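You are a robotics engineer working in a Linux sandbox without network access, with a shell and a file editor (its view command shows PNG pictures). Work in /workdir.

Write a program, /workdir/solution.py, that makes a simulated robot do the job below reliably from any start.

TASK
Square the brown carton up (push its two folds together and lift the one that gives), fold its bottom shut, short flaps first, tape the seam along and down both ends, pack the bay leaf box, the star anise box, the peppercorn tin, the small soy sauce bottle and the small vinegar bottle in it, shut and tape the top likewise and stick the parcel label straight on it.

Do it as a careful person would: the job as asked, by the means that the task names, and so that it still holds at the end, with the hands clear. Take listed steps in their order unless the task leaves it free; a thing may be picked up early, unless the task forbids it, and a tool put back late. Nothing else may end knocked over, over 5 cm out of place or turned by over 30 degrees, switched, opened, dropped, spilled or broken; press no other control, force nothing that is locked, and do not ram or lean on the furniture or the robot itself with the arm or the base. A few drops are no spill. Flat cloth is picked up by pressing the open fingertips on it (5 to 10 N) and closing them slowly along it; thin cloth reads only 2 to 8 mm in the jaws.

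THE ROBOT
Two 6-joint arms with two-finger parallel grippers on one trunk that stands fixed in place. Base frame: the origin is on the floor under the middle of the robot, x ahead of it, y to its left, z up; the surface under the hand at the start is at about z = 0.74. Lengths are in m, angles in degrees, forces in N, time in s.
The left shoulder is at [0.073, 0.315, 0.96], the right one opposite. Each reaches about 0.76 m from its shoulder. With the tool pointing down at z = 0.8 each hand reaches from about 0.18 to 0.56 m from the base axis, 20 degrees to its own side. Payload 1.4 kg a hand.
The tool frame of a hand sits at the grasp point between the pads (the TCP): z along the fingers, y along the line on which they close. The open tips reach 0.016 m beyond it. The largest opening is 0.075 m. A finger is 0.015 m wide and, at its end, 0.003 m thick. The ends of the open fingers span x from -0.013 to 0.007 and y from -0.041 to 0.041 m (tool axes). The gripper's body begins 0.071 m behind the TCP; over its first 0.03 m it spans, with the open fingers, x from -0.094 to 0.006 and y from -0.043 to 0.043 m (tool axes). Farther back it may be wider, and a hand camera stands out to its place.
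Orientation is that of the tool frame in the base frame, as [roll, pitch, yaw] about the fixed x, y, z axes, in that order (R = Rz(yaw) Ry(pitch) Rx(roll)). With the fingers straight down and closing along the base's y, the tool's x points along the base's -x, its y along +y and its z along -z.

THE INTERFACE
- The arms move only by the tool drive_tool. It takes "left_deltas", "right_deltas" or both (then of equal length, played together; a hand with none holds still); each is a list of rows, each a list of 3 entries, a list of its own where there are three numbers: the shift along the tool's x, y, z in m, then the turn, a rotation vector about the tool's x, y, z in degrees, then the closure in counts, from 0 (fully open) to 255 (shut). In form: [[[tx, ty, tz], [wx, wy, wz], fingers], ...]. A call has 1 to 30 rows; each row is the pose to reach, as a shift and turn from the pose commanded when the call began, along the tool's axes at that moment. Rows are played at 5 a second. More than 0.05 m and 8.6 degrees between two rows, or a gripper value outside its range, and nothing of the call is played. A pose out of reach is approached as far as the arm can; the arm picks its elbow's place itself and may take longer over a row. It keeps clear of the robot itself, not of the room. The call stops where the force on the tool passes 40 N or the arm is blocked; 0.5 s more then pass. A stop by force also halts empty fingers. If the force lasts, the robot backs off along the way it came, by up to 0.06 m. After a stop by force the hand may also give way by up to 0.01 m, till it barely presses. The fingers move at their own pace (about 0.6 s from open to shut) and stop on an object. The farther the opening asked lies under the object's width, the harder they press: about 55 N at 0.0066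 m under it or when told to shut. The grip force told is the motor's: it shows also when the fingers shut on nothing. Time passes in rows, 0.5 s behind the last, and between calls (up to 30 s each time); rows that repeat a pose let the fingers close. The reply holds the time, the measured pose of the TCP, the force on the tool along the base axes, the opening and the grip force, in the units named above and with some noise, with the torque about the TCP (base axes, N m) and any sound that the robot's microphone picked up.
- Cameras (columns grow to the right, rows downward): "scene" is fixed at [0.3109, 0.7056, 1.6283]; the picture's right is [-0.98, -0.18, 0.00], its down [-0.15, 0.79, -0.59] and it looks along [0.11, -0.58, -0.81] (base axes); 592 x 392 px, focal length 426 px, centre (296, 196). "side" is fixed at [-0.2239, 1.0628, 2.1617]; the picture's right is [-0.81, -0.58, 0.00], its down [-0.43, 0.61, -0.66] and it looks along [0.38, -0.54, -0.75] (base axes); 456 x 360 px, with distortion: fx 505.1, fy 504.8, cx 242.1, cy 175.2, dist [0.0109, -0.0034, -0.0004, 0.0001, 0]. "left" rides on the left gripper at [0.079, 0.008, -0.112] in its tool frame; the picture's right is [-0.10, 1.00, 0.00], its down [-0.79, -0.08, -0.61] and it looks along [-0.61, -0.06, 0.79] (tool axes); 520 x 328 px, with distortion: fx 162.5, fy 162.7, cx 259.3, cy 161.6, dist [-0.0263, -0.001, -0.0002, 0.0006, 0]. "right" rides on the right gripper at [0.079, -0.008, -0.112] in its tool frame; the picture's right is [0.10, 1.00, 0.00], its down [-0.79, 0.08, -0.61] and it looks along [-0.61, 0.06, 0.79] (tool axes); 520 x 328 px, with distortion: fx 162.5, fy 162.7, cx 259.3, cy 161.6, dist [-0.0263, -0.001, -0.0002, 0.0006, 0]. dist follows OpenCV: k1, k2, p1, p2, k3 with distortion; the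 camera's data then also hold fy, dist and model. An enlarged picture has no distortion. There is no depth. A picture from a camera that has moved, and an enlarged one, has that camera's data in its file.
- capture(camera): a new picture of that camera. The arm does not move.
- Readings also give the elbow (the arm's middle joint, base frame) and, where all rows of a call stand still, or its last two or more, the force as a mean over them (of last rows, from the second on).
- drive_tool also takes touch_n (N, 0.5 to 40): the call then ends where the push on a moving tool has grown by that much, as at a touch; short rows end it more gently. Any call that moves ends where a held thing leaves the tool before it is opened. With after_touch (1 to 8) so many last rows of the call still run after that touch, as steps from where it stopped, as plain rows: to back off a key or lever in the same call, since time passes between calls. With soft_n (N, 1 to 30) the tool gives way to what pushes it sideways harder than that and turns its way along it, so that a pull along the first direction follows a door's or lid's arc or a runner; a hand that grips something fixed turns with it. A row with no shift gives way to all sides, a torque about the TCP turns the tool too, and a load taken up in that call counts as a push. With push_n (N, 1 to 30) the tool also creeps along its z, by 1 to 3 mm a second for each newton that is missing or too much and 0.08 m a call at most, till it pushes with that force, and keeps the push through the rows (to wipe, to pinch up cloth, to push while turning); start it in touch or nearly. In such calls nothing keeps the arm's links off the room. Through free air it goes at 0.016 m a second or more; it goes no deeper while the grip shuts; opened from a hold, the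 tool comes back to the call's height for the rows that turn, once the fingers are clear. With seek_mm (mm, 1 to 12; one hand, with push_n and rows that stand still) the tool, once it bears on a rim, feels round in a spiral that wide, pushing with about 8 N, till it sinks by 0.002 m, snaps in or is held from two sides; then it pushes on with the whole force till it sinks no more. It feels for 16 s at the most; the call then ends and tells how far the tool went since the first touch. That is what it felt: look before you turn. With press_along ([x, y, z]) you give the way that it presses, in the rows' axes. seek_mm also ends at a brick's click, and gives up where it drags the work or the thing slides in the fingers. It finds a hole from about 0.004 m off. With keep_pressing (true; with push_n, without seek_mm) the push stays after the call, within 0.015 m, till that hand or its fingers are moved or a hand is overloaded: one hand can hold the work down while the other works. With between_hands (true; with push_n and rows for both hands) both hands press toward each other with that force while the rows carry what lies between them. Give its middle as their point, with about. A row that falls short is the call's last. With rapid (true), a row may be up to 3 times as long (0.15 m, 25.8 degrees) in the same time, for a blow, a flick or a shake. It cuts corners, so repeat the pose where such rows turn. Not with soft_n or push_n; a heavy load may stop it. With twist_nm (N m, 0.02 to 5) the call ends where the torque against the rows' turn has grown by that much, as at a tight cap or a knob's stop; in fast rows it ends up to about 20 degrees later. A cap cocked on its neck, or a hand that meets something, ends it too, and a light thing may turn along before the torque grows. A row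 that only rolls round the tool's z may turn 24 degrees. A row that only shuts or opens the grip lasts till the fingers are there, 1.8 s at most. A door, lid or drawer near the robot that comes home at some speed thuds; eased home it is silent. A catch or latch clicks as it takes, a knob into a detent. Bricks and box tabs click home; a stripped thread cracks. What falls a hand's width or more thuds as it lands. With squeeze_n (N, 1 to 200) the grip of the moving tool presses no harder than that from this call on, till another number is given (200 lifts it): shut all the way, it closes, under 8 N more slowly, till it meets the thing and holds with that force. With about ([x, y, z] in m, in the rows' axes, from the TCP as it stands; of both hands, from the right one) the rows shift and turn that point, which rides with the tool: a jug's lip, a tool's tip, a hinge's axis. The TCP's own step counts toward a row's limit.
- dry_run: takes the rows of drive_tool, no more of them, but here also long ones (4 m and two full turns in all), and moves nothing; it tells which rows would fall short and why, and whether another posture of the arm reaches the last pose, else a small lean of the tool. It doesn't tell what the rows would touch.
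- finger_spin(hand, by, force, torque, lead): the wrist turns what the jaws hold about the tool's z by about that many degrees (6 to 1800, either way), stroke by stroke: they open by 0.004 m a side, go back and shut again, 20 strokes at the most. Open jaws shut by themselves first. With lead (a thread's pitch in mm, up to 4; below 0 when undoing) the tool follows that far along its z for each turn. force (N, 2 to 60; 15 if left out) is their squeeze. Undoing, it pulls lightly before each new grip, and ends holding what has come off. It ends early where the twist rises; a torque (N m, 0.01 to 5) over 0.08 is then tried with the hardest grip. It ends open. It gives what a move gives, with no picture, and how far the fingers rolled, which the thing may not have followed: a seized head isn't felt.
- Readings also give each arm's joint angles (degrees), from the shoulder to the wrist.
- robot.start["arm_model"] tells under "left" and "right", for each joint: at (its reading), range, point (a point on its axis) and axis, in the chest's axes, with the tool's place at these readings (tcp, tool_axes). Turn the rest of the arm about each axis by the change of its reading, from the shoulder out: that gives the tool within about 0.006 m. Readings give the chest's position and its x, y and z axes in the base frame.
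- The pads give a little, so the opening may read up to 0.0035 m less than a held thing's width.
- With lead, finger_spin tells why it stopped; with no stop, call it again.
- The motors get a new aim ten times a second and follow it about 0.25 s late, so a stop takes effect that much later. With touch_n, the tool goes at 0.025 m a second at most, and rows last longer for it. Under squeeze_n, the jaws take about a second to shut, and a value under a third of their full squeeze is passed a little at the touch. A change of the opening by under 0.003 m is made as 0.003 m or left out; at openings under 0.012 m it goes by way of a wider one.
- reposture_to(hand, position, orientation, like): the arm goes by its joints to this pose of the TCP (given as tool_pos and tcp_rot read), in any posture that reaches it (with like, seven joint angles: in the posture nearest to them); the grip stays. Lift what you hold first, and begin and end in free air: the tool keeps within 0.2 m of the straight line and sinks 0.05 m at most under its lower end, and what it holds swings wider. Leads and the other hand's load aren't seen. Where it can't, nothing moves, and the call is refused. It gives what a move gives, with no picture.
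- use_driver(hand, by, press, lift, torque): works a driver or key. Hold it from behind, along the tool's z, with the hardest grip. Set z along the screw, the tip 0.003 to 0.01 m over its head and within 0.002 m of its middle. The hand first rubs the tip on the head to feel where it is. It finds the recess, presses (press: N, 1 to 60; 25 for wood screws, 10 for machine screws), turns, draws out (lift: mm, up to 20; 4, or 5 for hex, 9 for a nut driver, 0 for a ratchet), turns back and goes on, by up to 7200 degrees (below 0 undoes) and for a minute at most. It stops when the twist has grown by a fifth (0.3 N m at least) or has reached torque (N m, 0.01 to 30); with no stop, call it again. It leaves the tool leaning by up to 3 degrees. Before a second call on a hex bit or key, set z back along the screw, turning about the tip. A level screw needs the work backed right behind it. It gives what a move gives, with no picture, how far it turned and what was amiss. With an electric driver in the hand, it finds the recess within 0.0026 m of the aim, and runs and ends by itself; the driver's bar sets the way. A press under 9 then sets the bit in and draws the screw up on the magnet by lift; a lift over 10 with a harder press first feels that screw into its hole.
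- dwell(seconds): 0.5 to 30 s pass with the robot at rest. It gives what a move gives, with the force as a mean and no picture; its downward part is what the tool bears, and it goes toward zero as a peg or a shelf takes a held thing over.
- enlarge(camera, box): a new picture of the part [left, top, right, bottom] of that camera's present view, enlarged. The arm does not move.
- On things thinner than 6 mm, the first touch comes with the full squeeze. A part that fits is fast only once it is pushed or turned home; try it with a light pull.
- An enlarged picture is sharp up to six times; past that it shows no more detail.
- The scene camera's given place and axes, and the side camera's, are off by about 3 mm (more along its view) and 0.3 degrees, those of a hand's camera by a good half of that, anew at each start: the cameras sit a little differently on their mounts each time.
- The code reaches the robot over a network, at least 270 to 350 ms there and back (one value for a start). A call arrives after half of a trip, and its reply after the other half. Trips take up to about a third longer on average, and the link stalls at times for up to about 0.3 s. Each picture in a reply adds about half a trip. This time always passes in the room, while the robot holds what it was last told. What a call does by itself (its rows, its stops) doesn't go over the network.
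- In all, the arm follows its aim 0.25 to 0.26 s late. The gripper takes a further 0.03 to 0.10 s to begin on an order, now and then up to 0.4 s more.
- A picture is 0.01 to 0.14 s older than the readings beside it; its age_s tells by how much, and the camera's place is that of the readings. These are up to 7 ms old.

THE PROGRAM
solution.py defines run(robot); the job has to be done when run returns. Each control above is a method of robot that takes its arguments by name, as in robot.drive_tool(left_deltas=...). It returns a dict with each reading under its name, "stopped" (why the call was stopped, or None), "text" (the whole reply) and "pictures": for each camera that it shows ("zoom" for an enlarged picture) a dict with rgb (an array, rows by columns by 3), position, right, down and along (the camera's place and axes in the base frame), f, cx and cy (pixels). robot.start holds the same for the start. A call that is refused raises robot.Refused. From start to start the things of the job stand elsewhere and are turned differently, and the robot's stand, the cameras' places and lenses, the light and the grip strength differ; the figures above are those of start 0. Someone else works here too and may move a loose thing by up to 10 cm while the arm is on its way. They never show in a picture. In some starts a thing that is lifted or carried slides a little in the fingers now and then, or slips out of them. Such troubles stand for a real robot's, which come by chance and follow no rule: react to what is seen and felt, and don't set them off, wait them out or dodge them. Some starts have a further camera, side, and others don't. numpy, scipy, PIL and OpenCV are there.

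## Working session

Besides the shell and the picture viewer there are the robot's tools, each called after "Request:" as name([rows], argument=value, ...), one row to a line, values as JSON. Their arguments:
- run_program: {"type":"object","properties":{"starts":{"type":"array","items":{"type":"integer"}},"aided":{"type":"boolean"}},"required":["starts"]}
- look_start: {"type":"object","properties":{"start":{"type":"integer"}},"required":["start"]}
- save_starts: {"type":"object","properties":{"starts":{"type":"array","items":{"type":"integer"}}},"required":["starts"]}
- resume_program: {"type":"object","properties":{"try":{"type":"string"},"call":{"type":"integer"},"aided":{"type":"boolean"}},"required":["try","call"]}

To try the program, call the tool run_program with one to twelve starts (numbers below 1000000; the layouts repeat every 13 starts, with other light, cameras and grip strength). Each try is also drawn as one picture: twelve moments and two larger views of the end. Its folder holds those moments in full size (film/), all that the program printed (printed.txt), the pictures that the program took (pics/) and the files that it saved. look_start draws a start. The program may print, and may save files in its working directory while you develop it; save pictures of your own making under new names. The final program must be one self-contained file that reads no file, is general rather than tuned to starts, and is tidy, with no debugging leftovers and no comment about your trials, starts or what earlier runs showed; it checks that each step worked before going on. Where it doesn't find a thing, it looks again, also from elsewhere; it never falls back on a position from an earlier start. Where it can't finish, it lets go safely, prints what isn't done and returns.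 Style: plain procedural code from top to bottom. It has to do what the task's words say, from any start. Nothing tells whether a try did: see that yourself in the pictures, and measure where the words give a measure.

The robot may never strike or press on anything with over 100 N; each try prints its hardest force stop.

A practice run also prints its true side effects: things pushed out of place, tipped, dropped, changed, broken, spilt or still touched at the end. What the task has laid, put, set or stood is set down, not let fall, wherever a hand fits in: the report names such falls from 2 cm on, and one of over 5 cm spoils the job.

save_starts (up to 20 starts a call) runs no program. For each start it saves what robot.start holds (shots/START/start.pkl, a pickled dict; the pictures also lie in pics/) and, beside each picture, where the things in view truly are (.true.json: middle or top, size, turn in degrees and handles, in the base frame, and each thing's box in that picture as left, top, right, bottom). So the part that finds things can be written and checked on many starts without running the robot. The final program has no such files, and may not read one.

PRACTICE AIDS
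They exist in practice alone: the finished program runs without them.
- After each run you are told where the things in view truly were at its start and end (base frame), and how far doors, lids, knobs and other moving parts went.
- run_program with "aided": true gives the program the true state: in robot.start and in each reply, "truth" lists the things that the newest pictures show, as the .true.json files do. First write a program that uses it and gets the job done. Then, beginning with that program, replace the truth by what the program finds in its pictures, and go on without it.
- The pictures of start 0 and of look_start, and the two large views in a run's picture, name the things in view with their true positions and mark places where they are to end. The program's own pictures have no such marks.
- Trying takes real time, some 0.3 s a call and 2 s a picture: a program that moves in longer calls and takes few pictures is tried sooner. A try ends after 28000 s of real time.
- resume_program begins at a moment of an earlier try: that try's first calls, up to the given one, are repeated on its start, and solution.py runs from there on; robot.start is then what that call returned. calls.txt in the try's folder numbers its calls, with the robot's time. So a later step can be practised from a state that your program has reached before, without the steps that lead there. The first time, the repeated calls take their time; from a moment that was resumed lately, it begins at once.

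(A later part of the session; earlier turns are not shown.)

```bash
cd /workdir && cat src/base.py src/kin.py src/move.py
```

```text
import math
import time
import numpy as np
import cv2
from scipy.spatial.transform import Rotation as Rot
from scipy.optimize import least_squares
np.set_printoptions(precision=4, suppress=True, linewidth=200)

HANDS = ("left", "right")
UP = np.array([0.0, 0.0, 1.0])
S = {}


def unit(v):
    v = np.asarray(v, float)
    return v / np.linalg.norm(v)


def rot(axis, deg):
    return Rot.from_rotvec(unit(axis) * math.radians(deg)).as_matrix()


def pose(p, R=None):
    T = np.eye(4)
    T[:3, 3] = p
    if R is not None:
        T[:3, :3] = R
    return T


def inv(T):
    return pose(-T[:3, :3].T @ T[:3, 3], T[:3, :3].T)


def apply(T, p):
    return np.asarray(p, float) @ T[:3, :3].T + T[:3, 3]


def rotvec(R):
    return np.degrees(Rot.from_matrix(R).as_rotvec())


def aim(along, closing):
    z = unit(along)
    y = unit(np.asarray(closing, float) - z * np.dot(closing, z))
    return np.column_stack([np.cross(y, z), y, z])


def blend(A, B, s):
    w = Rot.from_matrix(A[:3, :3].T @ B[:3, :3]).as_rotvec()
    return pose(A[:3, 3] + s * (B[:3, 3] - A[:3, 3]), A[:3, :3] @ Rot.from_rotvec(w * s).as_matrix())


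def read_pose(reply, hand):
    return pose(reply[hand + "_tool_pos"], Rot.from_euler("xyz", reply[hand + "_tcp_rot"], degrees=True).as_matrix())


JOINTS = (0, 1, 3, 4, 5, 6)


def load_arms(start):
    chest = pose(start["chest position"], np.array(start["chest axes"], float).T)
    S["arm"] = {}
    for hand in HANDS:
        m = start["arm_model"][hand]
        tool = Rot.from_matrix(np.array(m["tool_axes"], float).T).as_matrix()
        S["arm"][hand] = dict(
            at=np.array([m["at"][j] for j in JOINTS], float),
            low=np.array([m["range"][j][0] for j in JOINTS], float),
            high=np.array([m["range"][j][1] for j in JOINTS], float),
            point=[apply(chest, m["point"][j]) for j in JOINTS],
            axis=[chest[:3, :3] @ unit(m["axis"][j]) for j in JOINTS],
            tool=chest @ pose(m["tcp"], tool))


def chain(hand, q):
    """Tool places, tool axes, joint points and joint axes for many sets of joint angles."""
    arm = S["arm"][hand]
    R, t = np.tile(np.eye(3), (len(q), 1, 1)), np.zeros((len(q), 3))
    points, axes = [], []
    for a, p, d in zip(arm["axis"], arm["point"], np.radians(q - arm["at"]).T):
        points.append(R @ p + t)
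        axes.append(R @ a)
        R = R @ Rot.from_rotvec(np.outer(d, a)).as_matrix()
        t = points[-1] - R @ p
    return R @ arm["tool"][:3, 3] + t, R @ arm["tool"][:3, :3], np.stack(points, 1), np.stack(axes, 1)


def forward(hand, q):
    P, R, points, axes = chain(hand, np.array([q], float))
    return pose(P[0], R[0]), points[0], axes[0]


OPEN, SHUT = 0, 255


def counts(width):
    return int(np.clip(round(255 * (1 - width / 0.075)), 0, 255))


def begin(robot):
    S["robot"] = robot
    S["reply"] = robot.start
    load_arms(robot.start)
    S["cmd"] = {h: read_pose(robot.start, h) for h in HANDS}
    S["grip"] = {h: OPEN for h in HANDS}


def here(hand):
    return read_pose(S["reply"], hand)


def joints(hand):
    return np.array(S["reply"][hand + "_joint angles"], float)[list(JOINTS)]


def width(hand):
    return S["reply"][hand + "_grip_width"]


def within_reach(hand, T):
    arm = S["arm"][hand]
    q = inverse(hand, T)[0]
    held = np.clip(q, np.maximum(arm["low"] + 1.5, [-999, -999, 19, -999, -999, -999]), arm["high"] - 1.5)
    if np.array_equal(q, held):
        return T
    log("!! clipped", hand, q.round())
    return forward(hand, held)[0]


def line(A, B, step=0.03, turn=7.0):
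    n = max(1, math.ceil(np.linalg.norm(B[:3, 3] - A[:3, 3]) / step), math.ceil(np.linalg.norm(rotvec(A[:3, :3].T @ B[:3, :3])) / turn))
    return [blend(A, B, (i + 1) / n) for i in range(n)]


def play(paths, grips=None, **options):
    """Plays lists of commanded poses, one list a hand; returns why it stopped, or None."""
    n = max(len(p) for p in paths.values())
    S["grip"].update(grips or {})
    paths = {hand: [within_reach(hand, T) for T in path] for hand, path in paths.items()}
    fine = {hand: [] for hand in paths}
    for i in range(n):
        legs = {hand: ((fine[hand] or [S["cmd"][hand]])[-1], path[min(i, len(path) - 1)]) for hand, path in paths.items()}
        k = max(len(line(A, B, 0.045, 8.0)) for A, B in legs.values())
        for hand, (A, B) in legs.items():
            fine[hand] += [blend(A, B, (j + 1) / k) for j in range(k)]
    paths, n = fine, len(fine[hand])
    for first in range(0, n, 30):
        rows, ends = {}, {}
        for hand, path in paths.items():
            back = inv(S["cmd"][hand])
            part = [path[min(i, len(path) - 1)] for i in range(first, min(n, first + 30))]
            rows[hand + "_deltas"] = [[(back @ T)[:3, 3].tolist(), rotvec((back @ T)[:3, :3]).tolist(), S["grip"][hand]] for T in part]
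            ends[hand] = part[-1]
        S["reply"] = S["robot"].drive_tool(**rows, **options)
        S["cmd"].update(ends)
        save_state()
        short = [hand for hand in paths if hand + " hand out of reach" in S["reply"]["text"]]
        if S["reply"]["stopped"] or short:
            for hand in HANDS if S["reply"]["stopped"] else short:
                S["cmd"][hand] = here(hand)
            log("!! stopped", S["reply"]["stopped"], [l for l in S["reply"]["text"].split("\n") if "out of reach" in l])
            return S["reply"]["stopped"] or "out of reach"
    return None


def route(hand, goals, step=0.03, turn=7.0):
    path, last = [], S["cmd"][hand]
    for T in goals:
        path += line(last, T, step, turn)
        last = T
    return path


def go(hand, *goals, step=0.03, turn=7.0, grip=None, **options):
    return play({hand: route(hand, goals, step, turn)}, None if grip is None else {hand: grip}, **options)


def settle(hand, T, tries=2, near=0.0015):
    for _ in range(tries):
        M = here(hand)
        if np.linalg.norm(T[:3, 3] - M[:3, 3]) < near:
            break
        C = S["cmd"][hand]
        go(hand, pose(C[:3, 3] + T[:3, 3] - M[:3, 3], T[:3, :3] @ M[:3, :3].T @ C[:3, :3]))


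def fingers(hand, grip, **options):
    play({hand: [S["cmd"][hand]] * 2}, {hand: grip}, **options)


def moved(T, d):
    return pose(T[:3, 3] + np.asarray(d, float), T[:3, :3])


def leaning(heading, tilt, roll=0.0):
    """Tool axes for fingers that lean from straight down toward a heading; roll 0 closes them crosswise."""
    return rot(UP, heading) @ rot([0, 1, 0], -tilt) @ np.diag([-1.0, 1, -1]) @ rot(UP, roll)


def heading(hand, p):
    d = np.asarray(p, float) - S["arm"][hand]["point"][0]
    return math.degrees(math.atan2(d[1], d[0]))
```

```bash
cd /workdir && cat src/body.py src/box.py src/gun0.py src/dbg.py
```

```text
TIP = np.array([-0.003, 0.0, 0.016])
WRIST = np.array([-0.044, 0.0, -0.1663])
UPPER, FORE, KNEE, NECK = 0.264, 0.245, 0.06, 0.0741


def postures(hand, P, R):
    """Joint angles, distances from the joints' ends and the places of the joints, for many tool poses at once."""
    arm = S["arm"][hand]
    side = 1 if hand == "left" else -1
    foot, level = arm["point"][0], arm["point"][1][2]
    W = P + R @ WRIST
    h = np.arctan2(W[:, 1] - foot[1], W[:, 0] - foot[0])
    out = np.column_stack([np.cos(h), np.sin(h), 0 * h])
    across = np.column_stack([-np.sin(h), np.cos(h), 0 * h])
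    along = R[:, :, 2]
    yaw = np.arcsin(np.clip((along * across).sum(1), -1, 1))
    pitch = np.arctan2(-along[:, 2], (along * out).sum(1))
    neck = out * np.cos(pitch)[:, None] - UP * np.sin(pitch)[:, None]
    top = np.cross(neck, across)
    roll = np.arctan2((R[:, :, 1] * top).sum(1), -(R[:, :, 0] * top).sum(1))
    shoulder = np.array([foot[0], foot[1], level]) + 0.02 * out
    joint4 = W - NECK * neck
    r, z = ((joint4 - shoulder) * out).sum(1), joint4[:, 2] - level
    span, fore = np.hypot(r, z), math.hypot(FORE, KNEE)
    bend = np.arccos(np.clip((span ** 2 - UPPER ** 2 - fore ** 2) / (2 * UPPER * fore), -1, 1))
    lean = np.arctan2(r, z) - np.arctan2(fore * np.sin(bend), UPPER + fore * np.cos(bend))
    third = bend + math.atan2(KNEE, FORE)
    q = np.degrees(np.column_stack([-side * h, lean, third, pitch - lean - third + math.pi / 2, math.pi / 2 + side * yaw, -side * roll]))
    room = np.minimum(np.minimum(q - arm["low"], arm["high"] - q).min(1), q[:, 2] - 30)
    elbow = shoulder + UPPER * (out * np.sin(lean)[:, None] + UP * np.cos(lean)[:, None])
    knee = elbow + KNEE * (out * np.sin(lean + third - math.pi / 2)[:, None] + UP * np.cos(lean + third - math.pi / 2)[:, None])
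    return q, room, dict(shoulder=shoulder, elbow=elbow, knee=knee, joint4=joint4, wrist=W, top=top, across=across)


def inverse(hand, T, q=None):
    q, room, _ = postures(hand, T[None, :3, 3], T[None, :3, :3])
    return q[0], float(room[0])


def beads(a, b, radius, radius_b=None, n=None):
    n = n or max(2, math.ceil(np.linalg.norm(np.subtract(b, a)) / max(radius, 0.012)) + 1)
    return np.column_stack([np.linspace(a, b, n), np.linspace(radius, radius_b or radius, n)])


def hand_balls(opening):
    """Balls (x, y, z, radius) that fill the gripper and its camera, in the tool frame."""
    parts = []
    for side in (-1, 1):
        y = side * opening / 2
        parts.append(beads([0.003, y + side * 0.002, 0.014], [-0.005, y + side * 0.013, -0.062], 0.002, 0.012, 7))
        parts.append(beads([-0.009, y + side * 0.002, 0.014], [-0.076, y + side * 0.013, -0.062], 0.002, 0.012, 8))
        parts.append(beads([-0.016, y + side * 0.007, -0.02], [-0.04, y + side * 0.013, -0.062], 0.007, 0.012, 3))
    for x in (-0.008, -0.044, -0.080):
        parts.append(beads([x, -0.031, -0.086], [x, 0.031, -0.086], 0.016, n=4))
    parts.append(beads([-0.044, 0, -0.115], [-0.044, 0, -0.17], 0.033))
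    parts.append(beads([0.0, 0, -0.125], [0.06, 0, -0.12], 0.008, n=5))
    parts.append([[0.085, 0, -0.119, 0.021]])
    return np.vstack(parts)


def arm_balls(at):
    """Balls that fill the arm's links, for the joint places of many postures."""
    middles = [at["wrist"] + 0.045 * at["top"], at["wrist"] + 0.065 * at["top"], at["joint4"] + 0.012 * at["across"], at["joint4"] - 0.012 * at["across"],
               (at["joint4"] + at["wrist"]) / 2 + 0.02 * at["top"], at["elbow"]]
    radii = [0.036, 0.036, 0.04, 0.04, 0.033, 0.055]
    for s in np.linspace(0.15, 1, 6):
        middles.append(at["joint4"] + s * (at["knee"] - at["joint4"]))
        radii.append(0.037)
    return np.stack(middles, 1), np.array(radii)


def block(T, low, high):
    """A box between two corners of frame T, as (the inverse of its middle's pose, half sizes)."""
    low, high = np.asarray(low, float), np.asarray(high, float)
    return inv(T @ pose((low + high) / 2)), np.abs(high - low) / 2


def gaps(middles, blocks):
    """Distances from points to the nearest block."""
    flat = middles.reshape(-1, 3).astype(np.float32)
    least = np.full(len(flat), 1.0, np.float32)
    for back, half in blocks:
        d = np.abs(flat @ back[:3, :3].T.astype(np.float32) + back[:3, 3].astype(np.float32)) - half.astype(np.float32)
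        inside = np.minimum(np.maximum(np.maximum(d[:, 0], d[:, 1]), d[:, 2]), 0)
        d = np.maximum(d, 0)
        least = np.minimum(least, np.sqrt(np.einsum("ij,ij->i", d, d)) + inside)
    return least.reshape(middles.shape[:-1])


def outline(hand, T):
    """A few big balls round a hand and its forearm, for the other hand to keep off."""
    own = np.array([[-0.006, 0, -0.002, 0.018], [-0.02, 0, -0.035, 0.032], [-0.044, 0, -0.08, 0.06], [-0.044, 0, -0.14, 0.038], [0.03, 0, -0.122, 0.02], [0.085, 0, -0.119, 0.022]])
    middles, radii = arm_balls(postures(hand, T[None, :3, 3], T[None, :3, :3])[2])
    return np.vstack([np.column_stack([apply(T, own[:, :3]), own[:, 3]]), np.column_stack([middles[0], radii])])


SHELF = block(np.eye(4), [-0.15, -0.45, 0.86], [0.15, 0.45, 0.9])
POLE = block(np.eye(4), [-0.06, -0.05, 0.9], [0.06, 0.05, 1.8])


def ease(hand, P, R, blocks, balls=None, opening=0.0, load=None, spare=0.02, touch=0.022):
    """For many tool poses, how freely the arm takes them: 1 with room to spare, 0 at a joint's end or a touch."""
    q, room, at = postures(hand, P, R)
    score = np.minimum(np.minimum(room / 14, 0.55 + room / 90), 1)
    fit = np.flatnonzero(score > -0.5)
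    if len(fit):
        own = hand_balls(opening)
        reach = np.hypot(own[:, 0] - TIP[0], own[:, 2] - TIP[2])
        slack = np.clip(touch - 0.25 * reach, 0, 1)
        if load is not None:
            own, slack = np.vstack([own, load[:, :4]]), np.r_[slack, load[:, 4]]
        links, radii = arm_balls({k: v[fit] for k, v in at.items()})
        middles = np.concatenate([P[fit, None] + own[:, :3] @ R[fit].transpose(0, 2, 1), links], 1)
        radii, slack = np.r_[own[:, 3], radii], np.r_[slack, 0 * radii]
        clear = (gaps(middles, list(blocks) + [SHELF, POLE]) - radii + slack).min(1)
        for ball in balls if balls is not None else []:
            clear = np.minimum(clear, (np.linalg.norm(middles - ball[:3], axis=2) - radii).min(1) - ball[3] - 0.005)
        score[fit] = np.minimum(score[fit], clear / spare)
    return score


def attitudes(ahead):
    """Tool axes spread evenly over what a wrist can do when its arm points along a heading."""
    ways = [(0, 0)] + [(h, tilt) for tilt in range(12, 97, 12) for h in np.linspace(-180, 180, round(30 * math.sin(math.radians(tilt))), endpoint=False)
                       if tilt * -math.cos(math.radians(h)) < 25]
    return np.array([rot(UP, ahead + h) @ rot([0, 1, 0], -tilt) @ rot(UP, -h) @ np.diag([-1.0, 1, -1]) @ rot(UP, roll) for h, tilt in ways for roll in range(-120, 121, 15)])


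def plan(hand, stops, wish=None, stiff=1.0, opening=0.0, point=TIP, allow=None, spare=0.02):
    """Tool poses that take the fingertips through stops (place, blocks, balls) with the most room and little turning."""
    R = attitudes(heading(hand, np.mean([stop[0] for stop in stops], 0)))
    R = R[allow(R)] if allow else R
    tips = np.einsum("nij,nj->ni", R, np.broadcast_to(point(R) if callable(point) else point, (len(R), 3)))
    flat = R.reshape(len(R), 9).astype(np.float32)
    turn = np.degrees(np.arccos(np.clip((flat @ flat.T - 1) / 2, -1, 1)))
    step = stiff * ((turn / 60) ** 2 + turn / 150) + 50 * (turn > 32)
    total, came, scores = None, [], []
    for i, (place, blocks, balls) in enumerate(stops):
        score = ease(hand, place - tips, R, blocks, balls, opening, spare=spare)
        cost = 4 * (1 - score) ** 2 + 20 * (score < 0) + (wish(i, R) if wish else 0)
        if total is not None:
            through = total[:, None] + step
            came.append(through.argmin(0))
            cost = cost + through.min(0)
        total = cost
        scores.append(score)
    picks = [int(total.argmin())]
    for back in came[::-1]:
        picks.insert(0, int(back[picks[0]]))
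    return [pose(stop[0] - tips[k], R[k]) for stop, k in zip(stops, picks)], min(score[k] for score, k in zip(scores, picks))


def passage(hand, A, B, blocks, balls=None, opening=0.0, load=None):
    """Tool poses from A to B along a curve of joint angles that keeps clear of everything, and the least room on the way."""
    qa, qb = inverse(hand, A)[0], inverse(hand, B)[0]

    def curves(bends, n):
        s = np.linspace(0, 1, n)[None, :, None]
        return qa + s * (qb - qa) + sum(np.sin((k + 1) * math.pi * s) * bends[:, None, k] for k in range(3))

    def judge(bends, n=22):
        q = curves(bends, n)
        P, R, _, _ = chain(hand, q.reshape(-1, 6))
        score = ease(hand, P, R, blocks, balls, opening, load, 0.04, 0.0).reshape(len(bends), n)
        P = P.reshape(len(bends), n, 3)
        want = np.minimum(1, np.minimum(*[np.maximum(score[:, [i]], 0) + np.linalg.norm(P - P[:, [i]], axis=2) / 0.07 for i in (0, -1)]))
        lack = np.maximum(want - score, 0)
        steps = np.linalg.norm(np.diff(P, axis=1), axis=2) + np.linalg.norm(np.diff(q, axis=1), axis=2) / 500
        return 3 * (lack ** 2).sum(1) + 3 * lack.max(1) + n * (steps ** 2).sum(1), lack.max(1), score[:, 1:-1].min(1)

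    dice = np.random.default_rng(0)
    best = np.zeros((3, 6))
    spread = np.outer([1, 0.4, 0.15], [14, 18, 22, 25, 20, 20])
    cost, lack, room = (v[0] for v in judge(best[None]))
    for turn in range(9):
        if lack < 0.05 * (turn + 1):
            break
        bends = best + spread * dice.normal(size=(48, 3, 6)) * dice.uniform(0.2, 1.3, (48, 1, 1))
        costs, lacks, rooms = judge(bends)
        k = costs.argmin()
        if costs[k] < cost:
            best, cost, lack, room = bends[k], costs[k], lacks[k], rooms[k]
        spread = spread * 0.75
    P, R, _, _ = chain(hand, curves(best[None], 200)[0])
    way = np.r_[0, np.cumsum(np.maximum(np.linalg.norm(np.diff(P, axis=0), axis=1) / 0.035, Rot.from_matrix(R[1:] @ R[:-1].transpose(0, 2, 1)).magnitude() / 0.125))]
    n = math.ceil(way[-1]) + 2
    s = np.linspace(0, 1, n + 1)[1:-1]
    picks = np.searchsorted(way, way[-1] * (s - 0.06 * np.sin(2 * math.pi * s)))
    return [pose(P[k], R[k]) for k in picks] + [B], float(room)


TABLE = 0.74
HALF = np.array([0.075, 0.11, 0.0505])
CARD, FLAP, SHORT_FLAP = 0.0035, 0.076, 0.0735
FLAPS = {"left": (0, 1), "right": (0, -1), "far": (1, 0), "near": (-1, 0)}


def flap_frame(B, name, angle, end=1):
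    """Frame on a flap's hinge: x along it, y outward from the flap's face, z toward its free edge."""
    a, b = FLAPS[name]
    out = np.array([a, b, 0.0])
    up = end * UP
    c, s = math.cos(math.radians(angle)), math.sin(math.radians(angle))
    z, y = c * up - s * out, c * out + s * up
    return B @ pose(out * HALF + up * (HALF[2] - (CARD if b else 0)), np.column_stack([np.cross(y, z), y, z]))


def carton_blocks(B, upper, lower):
    """The walls and flaps of the squared carton, the flaps at angles (short, long) or one angle each."""
    blocks = []
    for name, (a, b) in FLAPS.items():
        wide = HALF[0] if b else HALF[1]
        blocks.append(block(flap_frame(B, name, 0), [-wide, 0, -2 * HALF[2] + (2 * CARD if b else 0)], [wide, CARD, 0]))
        for end, angles in ((1, upper), (-1, lower)):
            angle = angles[name] if isinstance(angles, dict) else angles[0 if b else 1]
            blocks.append(block(flap_frame(B, name, angle, end), [-wide + 0.003, 0, 0], [wide - 0.003, CARD, SHORT_FLAP if b else FLAP]))
    return blocks


def on_flap(B, name, angle, along=0.0, radius=0.055, off=0.003):
    return apply(flap_frame(B, name, angle), [along, CARD + off, radius])


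STIFF = np.array([80.0, 80, 80, 10, 10, 10])
GRASP = pose([-0.062, -0.017, -0.003], leaning(0, 42))
ROLLER = np.array([0.1415, -0.0505, 0])
def gun_frame(t):
    return pose(t['centre'], rot(UP, t['yaw']))
def gun_at(roller, head, alpha):
    R = rot(UP, head) @ rot([0,1,0], alpha) @ rot([1,0,0], 90)
    return pose(np.asarray(roller) - R @ ROLLER, R)
def loaded(hand, T, forces):
    q, m = inverse(hand, T, joints(hand))
    F, p, a = forward(hand, q)
    tau = sum(np.cross(a, np.asarray(at) - p) @ np.asarray(f, float) for at, f in forces)
    qc = q - np.degrees(tau / STIFF)
    arm = S['arm'][hand]
    m = min(m, (qc - arm['low']).min(), (arm['high'] - qc).min())
    if m < 1: log('!! margin', m, q, qc)
    return forward(hand, qc)[0]
def gun_cmd(G, push=(0,0,0)):
    return loaded('right', G @ GRASP, [(apply(G,[0.02,0,-0.003]), [0,0,-4.0]), (apply(G,ROLLER), -np.asarray(push,float))])
def gun_now():
    return here('right') @ inv(GRASP)
def gstate(tag):
    G = gun_now(); r=S['reply']
    log(f"[{tag}] t={r['time_s']} stop={r['stopped']} roller={apply(G,ROLLER)} nose={G[:3,0]} n={G[:3,2]} F={r['right_contact_force']} w={r['right_grip_width']}", [l for l in r['text'].split('\n') if not l.startswith(('left','right_','right joints','chest','time'))])
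def resume_cmd(hand, T):
    S['cmd'][hand] = T


LOG = open("log.txt", "w")
SHOTS = []


def log(*a):
    print(*a, file=LOG, flush=True)


def state(tag, *hands):
    r = S["reply"]
    s = f"[{tag}] t={r['time_s']} stop={r['stopped']}"
    for h in hands:
        M, C = here(h), S["cmd"][h]
        s += f"\n   {h} p={M[:3,3]} lag={(M[:3,3]-C[:3,3])*1000} rlag={np.round(rotvec(M[:3,:3]@C[:3,:3].T),1)} F={r[h+'_contact_force']} T={r[h+'_wrist_torque']} w={r[h+'_grip_width']} q={joints(h)}"
    log(s)


def cam_project(c, p):
    d = np.asarray(p, float) - c["position"]
    return np.array([c["cx"] + c["f"] * (d @ c["right"]) / (d @ c["along"]), c["cy"] + c["f"] * (d @ c["down"]) / (d @ c["along"])]), d @ c["along"]


def note_truth(r):
    for t in r.get("truth") or []:
        S.setdefault("truth", {})[t["name"]] = t
    S["fresh"] = {t["name"]: t for t in r.get("truth") or []}


def shot(tag, cam="scene", p=None, radius=0.2, box=None):
    robot = S["robot"]
    if p is not None:
        c = S["fixed"][cam]
        uv, z = cam_project(c, p)
        h, w = c["shape"]
        ry = min(c["f"] * radius / z, h / 2 - 1)
        rx = min(ry * w / h, w / 2 - 1)
        uv = np.clip(uv, [rx, ry], [w - rx, h - ry])
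        box = [uv[0] - rx, uv[1] - ry, uv[0] + rx, uv[1] + ry]
    if box is None:
        r = robot.capture(camera=cam)
        pic = r["pictures"][cam]
    else:
        r = robot.enlarge(camera=cam, box=[int(round(b)) for b in box])
        pic = r["pictures"]["zoom"]
    note_truth(r)
    im = cv2.resize(np.ascontiguousarray(pic["rgb"][..., ::-1]), (592, 392))
    cv2.putText(im, tag, (4, 16), cv2.FONT_HERSHEY_SIMPLEX, 0.55, (0, 255, 255), 2)
    SHOTS.append(im)
    for k in range(0, len(SHOTS), 9):
        ims = SHOTS[k:k + 9]
        n = 3 if len(ims) > 4 else 2
        ims = ims + [np.zeros_like(im)] * (-len(ims) % n)
        cv2.imwrite(f"m{k//9}.jpg", np.vstack([np.hstack(ims[i:i + n]) for i in range(0, len(ims), n)]), [1, 90])
    return pic


def tr(*keys):
    out = []
    for n, t in S["fresh"].items():
        if any(k in n for k in keys) and "inside" not in n:
            if "now" in t:
                out.append(f"{n.replace('brown carton ','')}={t['now']}")
            else:
                out.append(f"{n} c={t['centre']} yaw={t['yaw']} tilt={t['tilt']} z={t.get('foot_top_z')} {t.get('handles','')}")
    log("   truth:", "; ".join(out))


def dbg_begin(robot, fixed=None):
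    import pickle
    S["fixed"] = {}
    for cam in ("scene", "side"):
        pic = (robot.start.get("pictures") or {}).get(cam)
        if pic is None:
            try:
                r = robot.capture(camera=cam)
                pic = r["pictures"][cam]
                note_truth(r)
            except Exception as e:
                continue
        S["fixed"][cam] = dict(pic, shape=pic["rgb"].shape[:2])
    note_truth(robot.start)


def save_state():
    import pickle, copy
    S["history"] = S.get("history", {})
    S["history"][S["reply"]["time_s"]] = copy.deepcopy({k: v for k, v in S.items() if k not in ("robot", "reply", "history", "fixed", "fresh")})
    pickle.dump((S["history"], S.get("fixed")), open("state.pkl", "wb"))


def resume(robot, name):
    import pickle
    hist, fixed = pickle.load(open(f"/workdir/runs/{name}/state.pkl", "rb"))
    S["robot"] = robot
    S["reply"] = robot.start if "left_tool_pos" in robot.start else robot.dwell(seconds=0.5)
    t = max(k for k in hist if k <= S["reply"]["time_s"] + 0.05)
    S.update(hist[t])
    S["fixed"] = fixed
    S["fresh"] = {}
    log("resumed at", S["reply"]["time_s"], "state of", t)
```

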